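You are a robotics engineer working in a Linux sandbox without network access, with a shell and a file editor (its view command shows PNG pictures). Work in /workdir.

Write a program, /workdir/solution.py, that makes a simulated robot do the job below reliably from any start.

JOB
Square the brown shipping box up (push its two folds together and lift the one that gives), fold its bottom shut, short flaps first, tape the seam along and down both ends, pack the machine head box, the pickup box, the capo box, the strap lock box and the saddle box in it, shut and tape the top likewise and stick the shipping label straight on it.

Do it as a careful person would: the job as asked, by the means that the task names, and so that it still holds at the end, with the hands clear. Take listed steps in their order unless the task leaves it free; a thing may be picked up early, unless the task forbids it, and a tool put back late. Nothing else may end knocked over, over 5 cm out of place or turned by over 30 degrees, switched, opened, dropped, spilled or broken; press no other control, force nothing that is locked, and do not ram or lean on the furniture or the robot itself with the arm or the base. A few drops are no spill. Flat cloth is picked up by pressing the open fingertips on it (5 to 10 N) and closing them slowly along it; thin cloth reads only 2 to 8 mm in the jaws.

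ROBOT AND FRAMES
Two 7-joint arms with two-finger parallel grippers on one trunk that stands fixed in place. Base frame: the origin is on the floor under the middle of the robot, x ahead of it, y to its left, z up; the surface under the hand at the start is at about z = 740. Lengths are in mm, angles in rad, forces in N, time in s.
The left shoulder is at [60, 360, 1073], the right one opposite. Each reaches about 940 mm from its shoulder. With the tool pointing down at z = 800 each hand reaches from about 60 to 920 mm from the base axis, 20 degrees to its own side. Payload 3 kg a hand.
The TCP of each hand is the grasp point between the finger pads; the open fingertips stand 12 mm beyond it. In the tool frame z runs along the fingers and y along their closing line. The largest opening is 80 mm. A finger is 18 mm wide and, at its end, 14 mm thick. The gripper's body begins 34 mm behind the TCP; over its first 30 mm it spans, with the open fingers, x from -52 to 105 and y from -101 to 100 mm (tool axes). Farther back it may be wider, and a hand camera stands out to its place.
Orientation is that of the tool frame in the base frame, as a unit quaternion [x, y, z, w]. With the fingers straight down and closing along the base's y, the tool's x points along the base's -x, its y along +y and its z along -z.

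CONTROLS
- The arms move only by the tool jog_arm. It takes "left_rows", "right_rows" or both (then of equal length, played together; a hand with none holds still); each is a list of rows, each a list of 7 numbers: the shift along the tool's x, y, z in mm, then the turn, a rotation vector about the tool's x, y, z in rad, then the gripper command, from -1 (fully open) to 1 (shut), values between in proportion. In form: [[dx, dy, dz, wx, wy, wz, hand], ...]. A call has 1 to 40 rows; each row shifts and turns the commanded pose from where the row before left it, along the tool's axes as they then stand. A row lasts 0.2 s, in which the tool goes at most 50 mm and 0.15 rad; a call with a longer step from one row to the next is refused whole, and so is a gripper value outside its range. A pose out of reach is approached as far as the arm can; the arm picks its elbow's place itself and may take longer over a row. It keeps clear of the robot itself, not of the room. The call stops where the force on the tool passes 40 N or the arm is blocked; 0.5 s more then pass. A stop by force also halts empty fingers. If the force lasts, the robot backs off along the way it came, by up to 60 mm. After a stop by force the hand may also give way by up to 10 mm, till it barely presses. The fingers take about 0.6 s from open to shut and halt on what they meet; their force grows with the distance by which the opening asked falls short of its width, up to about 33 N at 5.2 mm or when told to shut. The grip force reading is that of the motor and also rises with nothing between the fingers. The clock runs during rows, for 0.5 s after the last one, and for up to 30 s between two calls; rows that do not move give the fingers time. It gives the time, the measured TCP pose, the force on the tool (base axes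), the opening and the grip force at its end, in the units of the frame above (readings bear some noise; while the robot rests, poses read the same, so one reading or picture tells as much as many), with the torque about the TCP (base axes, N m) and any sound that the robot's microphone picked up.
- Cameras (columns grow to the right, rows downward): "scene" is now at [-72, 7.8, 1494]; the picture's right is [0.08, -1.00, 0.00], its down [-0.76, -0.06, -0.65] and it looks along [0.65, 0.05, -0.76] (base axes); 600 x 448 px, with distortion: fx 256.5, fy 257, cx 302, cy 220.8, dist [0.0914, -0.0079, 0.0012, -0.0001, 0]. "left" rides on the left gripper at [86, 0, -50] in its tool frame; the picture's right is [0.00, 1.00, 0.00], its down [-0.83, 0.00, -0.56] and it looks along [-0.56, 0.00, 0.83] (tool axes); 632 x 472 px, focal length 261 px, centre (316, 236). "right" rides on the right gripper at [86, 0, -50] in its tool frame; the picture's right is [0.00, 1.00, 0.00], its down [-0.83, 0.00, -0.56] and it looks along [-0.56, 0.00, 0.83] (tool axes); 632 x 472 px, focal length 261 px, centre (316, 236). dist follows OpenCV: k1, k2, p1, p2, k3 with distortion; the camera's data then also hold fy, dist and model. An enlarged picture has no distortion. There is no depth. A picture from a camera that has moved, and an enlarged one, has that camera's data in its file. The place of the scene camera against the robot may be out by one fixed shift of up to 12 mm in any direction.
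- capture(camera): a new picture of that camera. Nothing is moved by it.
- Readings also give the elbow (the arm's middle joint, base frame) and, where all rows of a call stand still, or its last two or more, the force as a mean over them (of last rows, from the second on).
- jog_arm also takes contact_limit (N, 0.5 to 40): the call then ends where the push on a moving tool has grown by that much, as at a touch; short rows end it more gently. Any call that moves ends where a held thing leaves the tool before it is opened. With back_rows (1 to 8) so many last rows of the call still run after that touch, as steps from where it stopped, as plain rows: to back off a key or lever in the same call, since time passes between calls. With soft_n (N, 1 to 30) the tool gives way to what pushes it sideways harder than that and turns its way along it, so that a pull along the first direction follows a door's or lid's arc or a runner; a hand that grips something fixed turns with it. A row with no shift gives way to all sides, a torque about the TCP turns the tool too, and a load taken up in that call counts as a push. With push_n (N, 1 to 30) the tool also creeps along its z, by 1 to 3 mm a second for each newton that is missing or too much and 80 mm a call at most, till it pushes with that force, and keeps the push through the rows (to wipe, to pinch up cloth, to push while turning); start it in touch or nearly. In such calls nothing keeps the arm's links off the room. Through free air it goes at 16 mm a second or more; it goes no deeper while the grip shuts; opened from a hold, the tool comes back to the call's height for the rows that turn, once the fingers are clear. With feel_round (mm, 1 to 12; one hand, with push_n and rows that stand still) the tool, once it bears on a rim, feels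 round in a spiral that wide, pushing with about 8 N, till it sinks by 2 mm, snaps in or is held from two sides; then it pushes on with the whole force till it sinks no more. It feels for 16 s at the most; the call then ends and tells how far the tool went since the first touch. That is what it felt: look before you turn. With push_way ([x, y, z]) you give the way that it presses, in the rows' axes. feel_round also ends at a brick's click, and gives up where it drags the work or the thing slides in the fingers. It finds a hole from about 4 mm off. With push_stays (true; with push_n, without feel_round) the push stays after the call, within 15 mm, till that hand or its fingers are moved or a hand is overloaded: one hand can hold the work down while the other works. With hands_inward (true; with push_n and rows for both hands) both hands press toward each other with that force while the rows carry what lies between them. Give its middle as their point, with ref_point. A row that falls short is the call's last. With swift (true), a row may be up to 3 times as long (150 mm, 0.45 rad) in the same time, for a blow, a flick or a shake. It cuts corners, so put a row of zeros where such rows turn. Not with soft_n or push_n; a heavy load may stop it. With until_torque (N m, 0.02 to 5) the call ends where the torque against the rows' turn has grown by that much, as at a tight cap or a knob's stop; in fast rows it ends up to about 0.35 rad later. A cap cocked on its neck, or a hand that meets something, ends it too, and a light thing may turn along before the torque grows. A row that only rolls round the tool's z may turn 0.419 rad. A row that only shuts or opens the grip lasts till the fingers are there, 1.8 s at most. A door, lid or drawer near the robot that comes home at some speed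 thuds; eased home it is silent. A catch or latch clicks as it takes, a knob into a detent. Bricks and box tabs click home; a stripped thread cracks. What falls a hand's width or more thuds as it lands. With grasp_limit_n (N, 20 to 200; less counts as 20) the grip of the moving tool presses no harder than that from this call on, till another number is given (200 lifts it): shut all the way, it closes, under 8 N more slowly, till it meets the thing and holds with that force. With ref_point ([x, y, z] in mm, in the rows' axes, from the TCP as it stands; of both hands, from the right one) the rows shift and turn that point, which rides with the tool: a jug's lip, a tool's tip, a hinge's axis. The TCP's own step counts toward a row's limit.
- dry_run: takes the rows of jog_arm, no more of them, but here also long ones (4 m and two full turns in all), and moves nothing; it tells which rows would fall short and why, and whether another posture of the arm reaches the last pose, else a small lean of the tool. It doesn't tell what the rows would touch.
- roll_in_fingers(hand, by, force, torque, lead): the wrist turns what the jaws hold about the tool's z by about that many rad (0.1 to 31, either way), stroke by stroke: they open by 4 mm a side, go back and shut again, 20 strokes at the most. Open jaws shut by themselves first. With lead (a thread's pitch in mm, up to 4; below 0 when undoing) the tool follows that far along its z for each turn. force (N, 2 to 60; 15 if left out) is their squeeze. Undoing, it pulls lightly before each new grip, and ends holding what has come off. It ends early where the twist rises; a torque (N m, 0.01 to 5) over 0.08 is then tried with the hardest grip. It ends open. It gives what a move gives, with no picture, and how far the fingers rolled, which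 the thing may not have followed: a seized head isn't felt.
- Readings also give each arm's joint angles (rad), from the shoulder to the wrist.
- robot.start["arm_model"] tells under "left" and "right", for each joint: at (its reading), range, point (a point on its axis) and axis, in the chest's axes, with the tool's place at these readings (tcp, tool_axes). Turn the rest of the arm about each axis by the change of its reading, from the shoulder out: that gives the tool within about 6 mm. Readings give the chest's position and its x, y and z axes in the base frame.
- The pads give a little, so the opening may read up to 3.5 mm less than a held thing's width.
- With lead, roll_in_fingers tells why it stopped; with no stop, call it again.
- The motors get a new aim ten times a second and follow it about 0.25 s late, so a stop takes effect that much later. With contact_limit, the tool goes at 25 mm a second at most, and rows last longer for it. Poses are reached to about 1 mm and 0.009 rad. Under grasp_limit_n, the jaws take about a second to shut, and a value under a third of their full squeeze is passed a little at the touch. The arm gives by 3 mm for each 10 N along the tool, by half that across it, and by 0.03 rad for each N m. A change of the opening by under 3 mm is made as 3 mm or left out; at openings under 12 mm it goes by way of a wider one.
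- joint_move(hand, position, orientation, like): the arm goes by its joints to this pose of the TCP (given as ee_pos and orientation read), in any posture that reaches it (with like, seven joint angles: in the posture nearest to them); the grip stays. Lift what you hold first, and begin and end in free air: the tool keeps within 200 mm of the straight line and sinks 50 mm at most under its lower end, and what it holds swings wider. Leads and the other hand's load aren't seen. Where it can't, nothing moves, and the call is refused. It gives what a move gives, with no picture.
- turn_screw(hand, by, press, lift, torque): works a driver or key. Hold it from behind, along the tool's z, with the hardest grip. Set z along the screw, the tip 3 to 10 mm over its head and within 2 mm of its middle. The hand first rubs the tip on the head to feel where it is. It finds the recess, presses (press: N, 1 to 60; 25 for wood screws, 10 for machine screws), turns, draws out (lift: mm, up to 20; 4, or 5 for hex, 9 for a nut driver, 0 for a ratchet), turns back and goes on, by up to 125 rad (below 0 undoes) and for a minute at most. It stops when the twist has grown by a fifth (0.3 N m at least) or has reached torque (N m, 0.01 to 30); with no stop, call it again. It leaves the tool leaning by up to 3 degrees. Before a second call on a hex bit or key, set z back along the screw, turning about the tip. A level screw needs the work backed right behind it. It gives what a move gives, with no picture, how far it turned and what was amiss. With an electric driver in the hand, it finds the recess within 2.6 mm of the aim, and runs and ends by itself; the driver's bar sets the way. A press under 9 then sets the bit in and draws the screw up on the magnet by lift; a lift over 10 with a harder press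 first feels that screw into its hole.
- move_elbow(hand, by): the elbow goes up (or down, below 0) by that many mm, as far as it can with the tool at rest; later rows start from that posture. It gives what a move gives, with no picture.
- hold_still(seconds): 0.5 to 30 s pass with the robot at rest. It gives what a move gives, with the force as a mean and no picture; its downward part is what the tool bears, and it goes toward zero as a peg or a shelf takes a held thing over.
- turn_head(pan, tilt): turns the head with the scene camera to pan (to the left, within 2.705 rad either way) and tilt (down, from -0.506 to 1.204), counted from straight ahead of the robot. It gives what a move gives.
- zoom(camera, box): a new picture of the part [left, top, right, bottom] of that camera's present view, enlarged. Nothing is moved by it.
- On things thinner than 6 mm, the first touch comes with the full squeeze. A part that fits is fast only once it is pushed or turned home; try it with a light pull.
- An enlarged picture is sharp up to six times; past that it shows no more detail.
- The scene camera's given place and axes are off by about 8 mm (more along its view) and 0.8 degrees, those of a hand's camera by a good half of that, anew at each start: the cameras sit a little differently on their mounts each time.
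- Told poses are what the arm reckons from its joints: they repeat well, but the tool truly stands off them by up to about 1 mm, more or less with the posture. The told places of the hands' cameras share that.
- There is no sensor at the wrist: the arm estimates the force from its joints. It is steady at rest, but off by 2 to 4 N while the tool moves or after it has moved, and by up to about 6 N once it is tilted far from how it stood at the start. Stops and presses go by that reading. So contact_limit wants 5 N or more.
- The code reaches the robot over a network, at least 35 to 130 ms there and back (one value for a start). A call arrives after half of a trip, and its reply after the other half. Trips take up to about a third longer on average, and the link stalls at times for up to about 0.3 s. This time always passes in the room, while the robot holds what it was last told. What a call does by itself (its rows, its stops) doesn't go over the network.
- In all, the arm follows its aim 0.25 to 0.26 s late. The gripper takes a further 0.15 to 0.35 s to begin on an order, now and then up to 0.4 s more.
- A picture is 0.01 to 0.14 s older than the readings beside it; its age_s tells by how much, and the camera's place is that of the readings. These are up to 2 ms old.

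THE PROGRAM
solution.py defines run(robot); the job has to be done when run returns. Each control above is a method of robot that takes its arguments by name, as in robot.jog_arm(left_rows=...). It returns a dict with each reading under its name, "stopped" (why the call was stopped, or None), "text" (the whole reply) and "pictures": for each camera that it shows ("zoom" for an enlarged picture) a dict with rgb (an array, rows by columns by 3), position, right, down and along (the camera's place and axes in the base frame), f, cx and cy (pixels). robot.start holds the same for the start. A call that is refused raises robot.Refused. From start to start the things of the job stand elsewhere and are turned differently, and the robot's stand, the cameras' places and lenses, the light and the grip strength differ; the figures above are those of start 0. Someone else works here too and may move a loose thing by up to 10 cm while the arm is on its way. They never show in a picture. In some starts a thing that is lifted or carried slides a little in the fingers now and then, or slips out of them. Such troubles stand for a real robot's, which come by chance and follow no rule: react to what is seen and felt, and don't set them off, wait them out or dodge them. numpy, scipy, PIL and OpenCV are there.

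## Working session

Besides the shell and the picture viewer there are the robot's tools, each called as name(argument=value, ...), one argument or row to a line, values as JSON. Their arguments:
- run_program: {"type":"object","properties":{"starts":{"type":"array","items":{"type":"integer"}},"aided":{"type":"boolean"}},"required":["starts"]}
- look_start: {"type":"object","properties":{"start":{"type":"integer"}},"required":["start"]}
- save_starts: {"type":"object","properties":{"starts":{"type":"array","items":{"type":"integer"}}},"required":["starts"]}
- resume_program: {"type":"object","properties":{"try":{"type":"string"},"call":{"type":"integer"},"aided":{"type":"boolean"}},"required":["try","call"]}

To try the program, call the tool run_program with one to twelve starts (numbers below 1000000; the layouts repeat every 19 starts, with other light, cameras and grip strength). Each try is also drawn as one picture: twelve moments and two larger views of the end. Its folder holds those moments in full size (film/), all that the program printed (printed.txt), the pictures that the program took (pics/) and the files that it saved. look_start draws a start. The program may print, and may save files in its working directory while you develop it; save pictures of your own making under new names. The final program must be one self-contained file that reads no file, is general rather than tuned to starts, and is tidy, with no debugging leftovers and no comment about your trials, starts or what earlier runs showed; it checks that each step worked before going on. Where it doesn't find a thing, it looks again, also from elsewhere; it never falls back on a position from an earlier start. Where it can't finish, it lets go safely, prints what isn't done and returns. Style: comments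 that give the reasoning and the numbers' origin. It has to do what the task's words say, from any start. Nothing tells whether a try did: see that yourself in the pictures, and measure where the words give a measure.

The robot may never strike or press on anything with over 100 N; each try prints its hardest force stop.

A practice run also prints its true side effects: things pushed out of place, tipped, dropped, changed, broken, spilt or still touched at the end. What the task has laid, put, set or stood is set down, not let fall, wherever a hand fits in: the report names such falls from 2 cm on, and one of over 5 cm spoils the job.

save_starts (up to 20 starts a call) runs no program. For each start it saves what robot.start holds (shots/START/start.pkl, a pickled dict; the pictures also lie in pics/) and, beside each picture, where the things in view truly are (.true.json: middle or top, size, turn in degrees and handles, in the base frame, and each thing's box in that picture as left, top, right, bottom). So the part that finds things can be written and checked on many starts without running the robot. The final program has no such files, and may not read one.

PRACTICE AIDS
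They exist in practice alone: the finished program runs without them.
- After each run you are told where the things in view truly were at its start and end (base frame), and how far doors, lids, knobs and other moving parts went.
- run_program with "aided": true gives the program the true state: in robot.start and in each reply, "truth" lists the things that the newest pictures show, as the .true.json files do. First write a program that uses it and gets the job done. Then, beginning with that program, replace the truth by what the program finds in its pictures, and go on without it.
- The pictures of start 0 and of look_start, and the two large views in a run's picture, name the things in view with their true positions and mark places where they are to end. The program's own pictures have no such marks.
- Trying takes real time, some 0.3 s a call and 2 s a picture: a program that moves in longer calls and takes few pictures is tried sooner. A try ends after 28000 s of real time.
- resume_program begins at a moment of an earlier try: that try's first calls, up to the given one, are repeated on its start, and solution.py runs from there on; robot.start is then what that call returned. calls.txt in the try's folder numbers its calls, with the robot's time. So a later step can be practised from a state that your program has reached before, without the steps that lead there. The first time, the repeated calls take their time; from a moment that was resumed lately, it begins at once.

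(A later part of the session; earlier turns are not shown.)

```bash
cd /workdir; cat src/e_sight.py src/d_things.py
```

```text
# ---------------------------------------------------------------- seeing
# A thing is found roughly by its colours; then its model's outline is drawn onto the edges in the pictures.

# Each colour as log(red / blue), log(green / the two) and log brightness, less those of the bench's mat.
# That takes out each camera's cast and exposure. Brightness counts little, because of shadows.
COLOURS = {"mat": [(0, 0, -0.2)], "brown": [(0.87, 0.03, -0.3)], "orange": [(1.48, 0.15, -0.1)],
           "yellow": [(1.48, 0.36, 0), (1.04, 0.22, -0.6)], "red": [(1.4, -0.44, -0.3), (1.1, -0.4, -1.0)],
           "green": [(0.16, 0.34, -0.7)], "blue": [(-0.48, 0, -0.7)], "purple": [(0.09, -0.36, -0.3), (0, -0.27, -1.0)],
           "white": [(0.38, 0, 0.45)], "grey": [(0.4, -0.02, -0.4)], "black": [(0.17, -0.03, -1.1), (0.24, -0.02, -0.5)]}
COLOUR_WEIGHTS = np.float32([16, 32, 4])

# How far a thing may be off in x, y, z (mm) and about them (degrees): on the bench, and between the pads.
ON_BENCH, IN_HAND = (15, 15, 0, 0, 0, 6), (6, 0, 6, 0, 6, 0)
CAMERA_ERRORS = {"scene": (11, 11, 14, 0.8, 0.8, 0.8), **{hand: (4, 4, 6, 0.5, 0.5, 0.5) for hand in HANDS}}
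# By how much, in mm, a camera's picture may still be off once its error is known.
CAMERA_PLAY = {"scene": 2.5, **dict.fromkeys(HANDS, 0.8)}
# The share of a thing's outline that has to be found, and that at which the search for it ends.
SEEN, SURE = 0.5, 0.8
STRAY = 120.0   # how far someone else may have moved a thing, with a margin


def camera_pose(picture):
    axes = np.column_stack([picture["right"], picture["down"], picture["along"]])
    return np.array(picture["position"], float), Rotation.from_matrix(axes).as_matrix()


def nudged(pose, by):
    return compose(pose, (by[:3], Rotation.from_rotvec(by[3:6], degrees=True).as_matrix()))


def tints(rgb):
    red, green, blue = np.moveaxis(np.log(rgb + 8.0), -1, 0)
    return np.stack([red - blue, green - (red + blue) / 2, (red + green + blue) / 3], axis=-1)


class Unknown:
    """Values that a fit varies, with what is expected of them; a spread of 0 holds one fixed."""

    def __init__(self, values, spreads):
        self.expected, self.spreads = np.array(values, float), np.array(spreads, float)
        self.values = self.expected.copy()


class Model(Unknown):
    """A thing in a fit: how far it is off a pose, and the angles that its shape is made from."""

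    def __init__(self, name, pose, shape, angles=(), free=ON_BENCH):
        super().__init__([0] * 6 + [*angles], [*free] + [15] * len(angles))
        self.name, self.start, self.shape = name, pose, shape
        self.shown = self.matched = 0.0   # how much of its outline should show, and how much was found there

    def pose(self):
        return nudged(self.start, self.values)

    def solids(self):
        return self.shape(*self.values[6:])

    def share(self):
        return self.matched / (self.shown + 20)


class View:
    """A picture without distortion, with its colours told apart and the arms' balls at that moment."""

    def __init__(self, camera, picture, error, mat, balls):
        self.camera, self.told, self.error, self.balls = camera, camera_pose(picture), error, balls
        self.f, self.centre = picture["f"], np.array([picture["cx"], picture["cy"]]) - 0.5
        self.rgb = cv2.GaussianBlur(picture["rgb"].astype(np.float32), (0, 0), 0.8)
        self.size = np.array(self.rgb.shape[1::-1])
        found = (tints(self.rgb) - mat).astype(np.float32)
        like = [sum(np.exp(-np.sqrt((found - tint) ** 2 @ COLOUR_WEIGHTS ** 2)) for tint in np.float32(shades))
                for shades in COLOURS.values()]
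        self.maps = dict(zip(COLOURS, np.uint8(like / np.sum(like, axis=0) * 255 + 0.5)))

    def pose(self):
        return nudged(self.told, self.error.values)

    def pixels(self, points):
        points = local(self.pose(), points)
        return self.centre + self.f * points[..., :2] / np.maximum(points[..., 2:], 1e-3)

    def map(self, colour):
        """How surely each pixel has one of the colours named."""
        return sum(self.maps[word].astype(np.float32) for word in colour.split()) / 255

    @staticmethod
    def read(image, pixels):
        return cv2.remap(image, pixels.astype(np.float32), None, cv2.INTER_LINEAR)

    def shows(self, points):
        """Whether points are in the picture and not behind an arm."""
        eye, axes = self.pose()
        depth = np.linalg.norm(points - eye, axis=1, keepdims=True)
        pixels, centres, radii = self.pixels(points), self.balls[:, :3] - eye, self.balls[:, 3]
        along = (points - eye) / depth @ centres.T
        nearest = np.clip(along, 0, depth - 10)
        return (np.all((pixels > 6) & (pixels < self.size - 7), axis=1) & ((points - eye) @ axes[:, 2] > 20)
                & np.all(nearest * (nearest - 2 * along) + (centres ** 2).sum(axis=1) > radii ** 2, axis=1))

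    def outline(self, solids, others, spacing):
        """Points at which the solids should show against another colour.

        For each: its part, its place in that, its pixel, the outward normal, the mm of a pixel, the edge's direction.
        """
        parts = [(k, *solid.edges(spacing)) for k, solid in enumerate(solids) if not solid.vague]
        part = np.concatenate([[k] * len(own) for k, own, _ in parts]).astype(int)
        own = np.vstack([own / solids[k].half for k, own, _ in parts])
        points = np.vstack([place(solids[k].pose, own) for k, own, _ in parts])
        along = np.vstack([along @ solids[k].pose[1].T for k, _, along in parts])
        eye, axes = self.pose()
        depth = np.linalg.norm(points - eye, axis=1)
        rays = (points - eye) / depth[:, None]
        across = np.cross(rays, along)
        sine = np.linalg.norm(across, axis=1)
        across /= sine[:, None] + 1e-9
        pixels, scale = self.pixels(points), (points - eye) @ axes[:, 2] / self.f
        # Just inside the edge the part itself has to be met first, and for a few pixels outside nothing like it.
        everything = solids + others
        words = [set((solid.colour or "").split()) for solid in everything]
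        alike = np.array([[bool(a & b) for b in words] + [False] for a in words[:len(solids)]])
        sides, usable = np.zeros(len(part)), self.shows(points) & (sine > 0.35)
        for side in (-1, 1):
            good = usable.copy()
            for offset in (-0.3, 0.3, 1 + 3 * scale):
                ways = rays + side * (offset / depth)[:, None] * across
                reach = np.array([solid.hits(eye, ways) for solid in everything] + [np.full(len(part), 9e3)])
                first = reach.argmin(axis=0)
                good &= (first == part if np.all(offset < 0)
                         else ~alike[part, first] & (reach.min(axis=0) > depth - 3 - 2 * offset))
            sides[good] = side
        run = self.pixels(points + along) - pixels
        normals = run[:, ::-1] * [1, -1] / (np.linalg.norm(run, axis=1, keepdims=True) + 1e-9)
        normals *= np.sign(((self.pixels(points + sides[:, None] * across) - pixels) * normals).sum(1))[:, None]
        return [values[sides != 0] for values in (part, own, pixels, normals, scale, along @ axes)]

    def steps_along(self, colour, pixels, normals, reach):
        """Where, within reach pixels along the normals, the colour ends: the offsets, and whether it clearly does."""
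        offsets = np.arange(-math.ceil(reach.max()) - 5, math.ceil(reach.max()) + 6)
        lines = pixels[:, None] + offsets[:, None] * normals[:, None]
        sums = np.cumsum(self.read(self.map(colour), lines), axis=1)
        drop = (2 * sums[:, 4:-4] - sums[:, :-8] - sums[:, 8:]) / 4
        offsets = offsets[4:-4] + 0.5
        drop *= np.all((lines > 0) & (lines < self.size - 1), axis=2)[:, 8:] * (np.abs(offsets) <= reach[:, None] + 1)
        best = (drop * (1 - 0.3 * np.abs(offsets) / (reach[:, None] + 1))).argmax(axis=1)
        found = offsets[best]
        # The edge itself lies where the colours of its two sides are mixed half and half.
        for _ in range(2):
            line = self.read(self.rgb, pixels[:, None] + (found[:, None] + steps(-3, 3, 0.5))[..., None] * normals[:, None])
            rise = np.diff(line, axis=1)
            rise = np.maximum((rise * (line[:, -1] - line[:, 0])[:, None]).sum(axis=2), 1e-3) ** 2
            found = found + rise @ steps(-2.75, 2.75, 0.5) / rise.sum(axis=1)
        return found, drop[np.arange(len(best)), best] > 0.4


def fit(views, models, things, reaches, cameras=()):
    """Draws the models onto the edges in the views, seeking them within less and less mm.

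    The cameras' errors given are varied too.
    """
    unknowns = [(u, i) for u in (*models, *cameras) for i in np.flatnonzero(u.spreads)]
    for reach in reaches:
        placed = {name: moved(solids, pose) for name, (pose, solids) in things.items()}
        placed.update({model.name: moved(model.solids(), model.pose()) for model in models})
        rows, first = [], 0
        for m, model in enumerate(models):
            solids = placed[model.name]
            others = [s for name, parts in placed.items() if name != model.name for s in parts if s.colour]
            spacing = np.clip(np.ptp(corners(ORIGIN, solids), axis=0).max() / 25, 6, 30)
            for v, view in enumerate(views):
                part, own, pixels, normals, scale, along = view.outline(solids, others, spacing)
                for colour in {solids[k].colour for k in part}:
                    k = np.array([solids[k].colour == colour for k in part])
                    off, clear = view.steps_along(colour, pixels[k], normals[k], np.clip(reach / scale[k], 3, 60))
                    # Each edge found puts its point on a plane through the camera.
                    planes = np.cross(np.insert(pixels[k] + off[:, None] * normals[k] - view.centre, 2, view.f, axis=1), along[k])
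                    planes /= np.linalg.norm(planes, axis=1, keepdims=True)
                    rows.append(np.column_stack([[[m, v, spacing]] * k.sum(), first + part[k], clear, scale[k], own[k], planes]))
            first += len(solids)
        rows = np.vstack(rows + [np.zeros((0, 12))])
        m, v, _, part, clear = rows[:, :5].T.astype(int)

        def misses():
            parts = [compose(model.pose(), (s.pose[0], s.pose[1] * s.half)) for model in models for s in model.solids()]
            (p, R), (eye, axes) = ([np.array(x)[k] for x in zip(*poses)]
                                   for poses, k in ((parts, part), ([view.pose() for view in views], v)))
            return np.einsum("na,nab,nb->n", p + np.einsum("nab,nb->na", R, rows[:, 6:9]) - eye, axes, rows[:, 9:])

        miss, slopes = misses(), []
        for u, i in unknowns:   # in units of the spreads
            u.values[i] += 0.01 * u.spreads[i]
            slopes.append((misses() - miss) / 0.01)
            u.values[i] -= 0.01 * u.spreads[i]
        slopes, change = np.array(slopes).T, np.zeros(len(unknowns))
        off = np.array([(u.values[i] - u.expected[i]) / u.spreads[i] for u, i in unknowns])
        # An edge is good to half a pixel and half a mm, and errs alike over some 40 mm.
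        error = np.hypot(0.5, 0.5 * rows[:, 5])
        for tolerance in (reach, reach / 2, *[reach / 4] * 5):
            weights = clear * rows[:, 2] / 40 / error ** 2 / (1 + (miss + slopes @ change) ** 2 / (tolerance ** 2 + error ** 2)) ** 2
            change = -np.linalg.solve(slopes.T * weights @ slopes + np.eye(len(off)), slopes.T @ (weights * miss) + off)
        for (u, i), by in zip(unknowns, change):
            u.values[i] += by * u.spreads[i]
    good = rows[:, 2] * clear * (np.abs(miss + slopes @ change) < 3 * error)
    for k, model in enumerate(models):
        model.shown, model.matched = rows[m == k, 2].sum(), good[m == k].sum()


def likely_poses(views, solids, points, yaws, others=()):
    """The upright poses at those points in which the solids best fill their colours, three that lie apart.

    What the other solids cover in the pictures does not count, and a second colour only close to the first.
    """
    scores = np.zeros((len(yaws), len(points)))
    for view in views:
        free = np.ones(view.rgb.shape[:2], np.float32)
        for solid in others:
            hull = np.clip(view.pixels(solid.corners), -3000, 3000).astype(np.int32)
            cv2.fillConvexPoly(free, cv2.convexHull(hull), 0)
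        near = np.ones([1 + 2 * int(15 * view.f / np.linalg.norm(points.mean(axis=0) - view.told[0]))] * 2)
        for solid in solids:
            first = view.map(solid.colour.split()[0])
            image = np.minimum(view.map(solid.colour), cv2.dilate(cv2.blur(first, (3, 3)), near))
            image = cv2.GaussianBlur(free * (0.3 * first + 0.7 * image), (0, 0), 1.5)
            # Points over its broadest face, the upper one if it lies flat.
            own = grid(np.zeros(3), *((0.95, 0.22) if solid.half.max() > 200 else (0.85, 0.43 if len(solids) < 6 else 0.85)))
            own = own / np.maximum(np.linalg.norm(own, axis=1, keepdims=True) * solid.round / 0.85, 1) + Z
            own = place(solid.pose, np.roll(own, (2 if solid.round else np.argmin(solid.half)) + 1, axis=1) * solid.half)
            for other in solids:   # not those that lie under a part of another colour
                own = own[(other.gaps(own + 0.7 * Z) > 0.7) | (other.colour == solid.colour)]
            for k, yaw in enumerate(yaws):
                scores[k] += view.read(image, view.pixels(points[:, None] + own @ rot(Z, yaw).T)).mean(axis=1)
    poses = []
    for _ in range(3):
        k, i = np.unravel_index(scores.argmax(), scores.shape)
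        poses.append(spot(points[i], yaws[k]))
        scores[np.ix_(np.abs(wrap(yaws - yaws[k])) < 25, np.linalg.norm(points - points[i], axis=1) < 30)] = -1
    return poses


def viewing(hand, mount, point, yaw, distance, tilt):
    """The hand's camera looking at a point from a distance, tilted from straight down towards a heading."""
    camera = rot(Z, yaw) @ rot(Y, 34 - tilt) @ frame(-Z, -X) @ mount[1]   # it looks 34 degrees off the fingers
    return [{hand: [compose((point - distance * camera[:, 2], camera), inverse(mount))]}]


class Sight:
    """Finds the things and keeps the room's record of them true. The head is never turned."""

    def __init__(self, rig):
        self.rig, self.things = rig, rig.room.things
        self.lenses = rig.robot.start["pictures"]
        self.mounts = {hand: compose(inverse(rig.pose(hand)), camera_pose(self.lenses[hand])) for hand in HANDS}
        self.errors = {camera: Unknown([0] * 6, spreads) for camera, spreads in CAMERA_ERRORS.items()}
        self.mats = {}

    def picture(self, camera, points):
        """A camera's picture, enlarged to hold the points; None if they are not in its view."""
        lens = self.lenses[camera]
        pose = camera_pose(lens) if camera == "scene" else compose(self.rig.pose(camera), self.mounts[camera])
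        points = local(nudged(pose, self.errors[camera].values), points)
< truncated lines 262-267 >
            return None
        low, high = np.clip(pixels, 0, size).min(axis=0), np.clip(pixels, 0, size).max(axis=0)
        half = size / 2 * np.clip(((high - low) / size).max() * 1.15 + 0.04, 1 / 6, 1)
        middle = np.clip((low + high) / 2, half, size - half)
        box = [int(v) for v in (*(middle - half), *(middle + half))]
        return self.rig.robot.zoom(camera=camera, box=box)["pictures"]["zoom"]

    def views(self, points, cameras=None):
        """The views of those cameras that have the points before them."""
        found = []
        for camera in cameras or self.mats:
            picture = self.picture(camera, points)
            if picture is None:
                continue
            if camera not in self.mats:   # a camera's first picture is a wide one, with the mat as its bluest part
                tint = tints(cv2.blur(picture["rgb"].astype(np.float32), (5, 5))).reshape(-1, 3)
                bluest = np.median(tint[tint[:, 0] <= np.percentile(tint[:, 0], 15)], axis=0)
                self.mats[camera] = np.median(tint[np.abs(tint - bluest)[:, :2].max(axis=1) < 0.07], axis=0)
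            balls = []
            for hand, q in self.rig.joints().items():
                centres, radii, link = self.rig.planner.arms[hand].balls(q[None], loaded=False)
                balls.append(np.column_stack([centres[0], radii])[(link == 8) | (hand != camera)])
            found.append(View(camera, picture, self.errors[camera], self.mats[camera], np.vstack(balls)))
        return found

    def round_about(self, name, cameras=None):
        """Views of a thing's noted place and of all that it may have been moved to."""
        return self.views(np.vstack([corners(*self.things[name]) + 90 * way for way in (X, -X, Y, -Y)]), cameras)

    def over_bench(self, cameras=None):
        return self.views(self.on_mat(), cameras)

    def on_mat(self):
        points = grid(np.zeros(3), MAT_HALF[1], 10)
        return place(self.things[BENCH][0], points[np.abs(points[:, 0]) < MAT_HALF[0]])

    def sweep(self, views, name, points):
        """A thing's likely poses with its middle over one of the points."""
        (_, R), solids = self.things[name]
        hull = corners(ORIGIN, solids)
        centred = spot(-np.array([*hull.mean(axis=0)[:2], hull[:, 2].min()]))
        others = [solid for other, (pose, parts) in self.things.items() if other != name
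                  for solid in moved(parts, pose) if solid.colour not in (None, "mat")]
        yaws = heading(R[:, 0]) + steps(-THINGS[name][1], THINGS[name][1], 7.5)
        own = [solid for solid in moved(solids, centred) if solid.colour]
        return [compose(pose, centred) for pose in likely_poses(views, own, points, yaws, others)]

    def fit(self, views, model, reaches):
        """Fits one model, with each view given its camera's play."""
        for view in views:
            view.error = Unknown(view.error.values, [CAMERA_PLAY[view.camera]] * 3 + [0] * 3)
        fit(views, [model], self.things, reaches, [view.error for view in views])
        for view in views:
            view.error = self.errors[view.camera]

    def look(self, name, shape=None, guesses=((),), cameras=None):
        """Looks at a thing, and round about if it is not at its noted place. Notes and gives its fit, or gives None.

        With a shape, the angles that this is made from are measured too, starting from each of the guesses.
        """
        pose, solids = self.things[name]
        views, hull, models = self.round_about(name, cameras), corners(pose, solids), []
        reach = np.clip(np.ptp(hull, axis=0).max() / 12, 16, 32)

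        def attempt(pose, angles):
            if not any(model.share() > SURE for model in models):
                models.append(Model(name, pose, shape or (lambda: solids), angles))
                self.fit(views, models[-1], (reach, reach / 2, 5, 3))

        for angles in guesses:
            attempt(pose, angles)
        best = max(models, key=Model.share)
        if best.share() < SURE:
            for other in self.sweep(views, name, grid(np.array([*hull.mean(axis=0)[:2], hull[:, 2].min()]), STRAY, 8)):
                attempt(other, guesses[0])
            # A thing only counts as moved on a clear sight of it: an arm may just hide its noted place.
            best = max([best] + [model for model in models if model.share() > best.share() + 0.1
                                 and model.share() > 0.6 and model.matched > 150], key=Model.share)
        if best.share() > SEEN:
            best.views, self.things[name] = views, (best.pose(), best.solids())
            return best
        return None

    def scan(self, name, cameras, *form):
        """Looks at the places on the whole bench that are most like a thing; gives its fit or None."""
        noted, found = self.things[name], []
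        for pose in self.sweep(self.over_bench(cameras), name, self.on_mat()):
            if not any(model.share() > SURE or apart(pose, model.pose())[0] < 60 for model in found):
                self.things[name] = (pose, noted[1])
                found += filter(None, [self.look(name, *form, cameras=cameras)])
        best = max(found, key=Model.share, default=None)
        self.things[name] = (best.pose(), best.solids()) if best else noted
        return best

    def face(self, hand, point, yaw):
        """Brings a hand's camera high over a point, looking a little towards a heading."""
        self.rig.ready({(turn, tilt): viewing(hand, self.mounts[hand], point, yaw + turn, 350, tilt)
                        for tilt in (25, 35, 15) for turn in (0, 20, -20, 40, -40)}, {})

    def seek(self, name, *form):
        """Searches for a thing with the head, the arms out of its way, and then with each hand from above."""
        self.rig.park()
        found = self.scan(name, ["scene"], *form)
        for hand, y in zip(HANDS, (250, -150)):
            if not found:
                self.face(hand, np.array([620, y, TABLE + 60]), 0)
                found = self.scan(name, [hand], *form)
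        if not found:
            raise Failed(f"the {name} is not to be seen")
        return found

    def find(self, name, *form):
        """Looks at a thing, from elsewhere if need be; gives the angles of its shape."""
        return (self.look(name, *form) or self.seek(name, *form)).values[6:]

    def look_round(self):
        """Brings the record of the loose things up to date, as far as the head sees them; tells whether one has been moved."""
        before = {name: pose for name, (pose, _) in self.things.items() if name in THINGS and name != CARTON}
        for name in before:
            self.look(name, cameras=["scene"])
        return any(apart(pose, self.things[name][0])[0] > 20 for name, pose in before.items())

    def held(self, name, hand, solids, grip):
        """The hand's pose in the frame of the thing it holds, which may have slid or turned between the pads."""
        tool, own = self.rig.pose(hand), moved(solids, inverse(grip))
        model = Model(name, tool, lambda: own, free=IN_HAND)
        self.fit(self.views(corners(tool, own)), model, (16, 8, 5, 3))
        return compose(grip, compose(inverse(model.pose()), tool)) if model.share() > SEEN else grip

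    def survey(self):
        """Finds the bench and all things on it, and works out how each camera truly sits.

        The cameras' told places would be 25 mm off at the bench. Seen by each hand from two sides,
        the flat carton ties all of them to the arms, to about 1 mm.
        """
        rig = self.rig
        rig.park()
        self.things.clear()
        self.things[BENCH] = (spot((700, 40, TABLE)), MAT)
        views = self.over_bench(["scene"])
        pose = likely_poses(views, MAT[:1], grid(self.things[BENCH][0][0], 240), steps(-24, 24, 3))[0]
        models = [Model(BENCH, pose, lambda: MAT, free=(50, 50, 0, 0, 0, 6))]
        fit(views, models, self.things, (120, 60, 30, 12, 6), [self.errors["scene"]])
        if models[0].share() < SEEN:
            raise Failed("the bench is not to be seen")
        self.things[BENCH] = (models[0].pose(), MAT)
        rig.room.bound(models[0].pose(), MAT_HALF)
        for name, (solids, _) in THINGS.items():
            self.things[name] = (spot(-TABLE * Z, -90), solids)   # out of the way until it is found
            models.append(self.seek(name))
            views += models[-1].views
        folds = place(self.things[CARTON][0], [[30, 0, 0], [370, 0, 0]])
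        for hand, point, side in zip(HANDS, folds, (-1, 1)):
            for yaw in (90 * side, -90 * side):
                self.face(hand, point, yaw)
                views += self.over_bench([hand])
        rig.park()
        fit(views, models[1:2], self.things, (35, 20, 10), self.errors.values())
        for model in models:
            fit(views[:1], [model], self.things, (25, 12))
        fit(views, models, self.things, (8, 4, 3), self.errors.values())
        self.things.update({model.name: (model.pose(), model.solids()) for model in models})
        rig.room.bound(models[0].pose(), MAT_HALF)
        self.models = models


# ---------------------------------------------------------------- the things and their measures

# The carton, measured in close pictures. Its creases lie on the inner faces. Its frame stands on the
# bench under its middle, x along the seam. The short flaps' creases are one board lower than the long ones'.
BOARD, FLAP, WALL = 3.6, 86.0, 101.0
HALF_LONG, HALF_SHORT = 115.0, 86.0
BOTTOM_RIM = FLAP + WALL   # height of the long flaps' creases while it stands bottom up, on its top flaps
TOP_RIM = BOARD + WALL     # and once it stands on its shut bottom
# Fold angles of the two short and the two long flaps at one end: upright, taped down, and sprung back.
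OPEN, SHUT, AJAR = (0, 0, 0, 0), (90, 90, 90, 90), (87, 87, 42, 42)
FLAT = 2.4                 # the angle between its walls as it lies at first
CARTON, TAPE_GUN, SHIPPING_LABEL, FEEDER, LEAFLET, BENCH = "carton", "tape gun", "label", "feeder", "leaflet", "bench"

# The blue mat on the bench, about its middle. A wall runs along its left edge and one along its back,
# a wooden rim along its front, and loose guitar parts lie to its right.
MAT_HALF = np.array([384.0, 495.0])
MAT = [Solid((0, 0, -0.1), (*MAT_HALF, 0.1), "mat"),
       Solid((-MAT_HALF[0] - 100, 0, -1), (100, 700, 0.5), "brown", vague=True),
       Solid((0, MAT_HALF[1] + 18, 150), (MAT_HALF[0], 10, 150), "white", vague=True),
       Solid((MAT_HALF[0] + 50, 0, 500), (50, 900, 500)), Solid((0, -MAT_HALF[1] - 245, 25), (MAT_HALF[0], 200, 25))]

# The small boxes in the order of the task: length, width, height and colour.
GOODS = {"machine head box": (110, 50, 38, "green"), "pickup box": (96, 48, 36, "blue"),
         "capo box": (90, 40, 28, "red"), "strap lock box": (70, 42, 30, "yellow"),
         "saddle box": (80, 44, 25, "purple")}

# The tape gun lies on its side. Its frame: the middle of the roller, x from the handle to the nose, z up.
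ROLLER, GUN_HALF = 12.0, 29.0
BLADE = np.array([-10.5, 25.5, 0.0])
GUN = [Solid((-105.5, 59.5, 0), (54, 54, 24), "orange brown", round=True),
       Solid((-105.5, 59.5, 0), (38, 38, 24.5), "red", round=True),
       Solid((-229.5, 33, 0), (64.3, 9.7, 14.5), "red"),
       Solid((0, 0, 0), (ROLLER, ROLLER, 25), "black", round=True, vague=True),
       Solid((-85, 30, -22), (85, 35, 7))]

# The label lies on its feeder. Its frame: its middle, x from the end that juts out to the other one.
# It bends at every quarter of its length; the first bend is at the feeder's edge.
LABEL_HALF, STRIP, FEEDER_HEIGHT = np.array([57.0, 46.0]), 28.5, 75.0
LABEL = [Solid((0, 0, 0), (*LABEL_HALF, 0.2), "white"),
         Solid((30, 0, -FEEDER_HEIGHT / 2 - 1), (53.5, 59, FEEDER_HEIGHT / 2 - 1), "black")]

# The leaflet is an A3 board that leans back on a prop. Its frame: the middle of its foot, y to the back.
# It is white before a white wall: only its lowest part stands out, against the mat before it and beside it.
LEANING = rot(X, -27)
LEAFLET_BOARD = [Solid(LEANING @ [0, 2, 35], (210, 2, 35), "white", LEANING),
                 Solid(LEANING @ [0, 2, 183.5], (210, 2, 113.5), "white", LEANING, vague=True),
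                 Solid(LEANING @ [0, 22, 190], (218, 28, 115), None, LEANING),
                 Solid((0, -14, 0), (210, 8, 0.1), "mat", vague=True),
                 *[Solid((x, 40, 0), (10, 40, 0.1), "mat", vague=True) for x in (-235, 235)]]


def goods_solids(name):
    length, width, height, colour = GOODS[name]
    return [Solid((0, 0, height / 2), (length / 2, width / 2, height / 2), colour + " white grey")]   # white in shadow is grey


def carton_solids(shear=90.0, upper=OPEN, lower=OPEN):
    """The carton's twelve boards about its middle, z along its walls; shear is the angle between those."""
    across = rot(Z, shear) @ X
    solids = []
    for along, half, to_wall, high, kind in ((across, HALF_SHORT, HALF_LONG * X, WALL / 2 - BOARD, 0),
                                             (X, HALF_LONG, HALF_SHORT * across, WALL / 2, 1)):
        for k, side in enumerate((-1, 1), 2 * kind):
            out = np.cross(Z, along) * side * (1 if kind else -1)
            middle = side * to_wall
            solids.append(Solid(middle + BOARD / 2 * out, (half, BOARD / 2, high), "brown", frame(Z, along)))
            for end, angle in ((1, upper[k]), (-1, lower[k])):
                way = end * cos(angle) * Z - sin(angle) * out
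                face = cos(angle) * out + end * sin(angle) * Z
                solids.append(Solid(middle + end * high * Z + FLAP / 2 * way + BOARD / 2 * face,
                                    (half - BOARD, BOARD / 2, FLAP / 2), "brown", frame(way, along)))
    return solids


def moved(solids, pose):
    return [Solid(place(pose, s.pose[0]), s.half, s.colour, pose[1] @ s.pose[1], s.round, s.vague) for s in solids]


def lying_carton(shear):
    """The carton on a long wall. The frame is under the left fold's middle, x towards the right fold."""
    middle = np.array([HALF_LONG + HALF_SHORT * cos(shear), 0, BOARD + HALF_SHORT * sin(shear)])
    solids = moved(carton_solids(shear), (middle, rot(X, 90)))
    for solid in solids[3:9]:   # the two lower walls, with their flaps, lie in the upper ones' black shadow
        solid.vague = shear < 12
    return solids


def standing_carton(rim, shear=90.0, upper=OPEN):
    """The carton on one end: on its open top flaps, or on its shut bottom."""
    return moved(carton_solids(shear, upper, OPEN if rim == BOTTOM_RIM else SHUT), spot((rim - WALL / 2) * Z))


# What is sought on the bench, the large things first, and by how much each may be turned. The flat
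# carton lies with its folds to the left and the right; a small box is the same when turned half round.
THINGS = {CARTON: (lying_carton(FLAT), 45), LEAFLET: (LEAFLET_BOARD, 22), TAPE_GUN: (GUN, 180),
          SHIPPING_LABEL: (LABEL, 180), **{name: (goods_solids(name), 90) for name in GOODS}}
```

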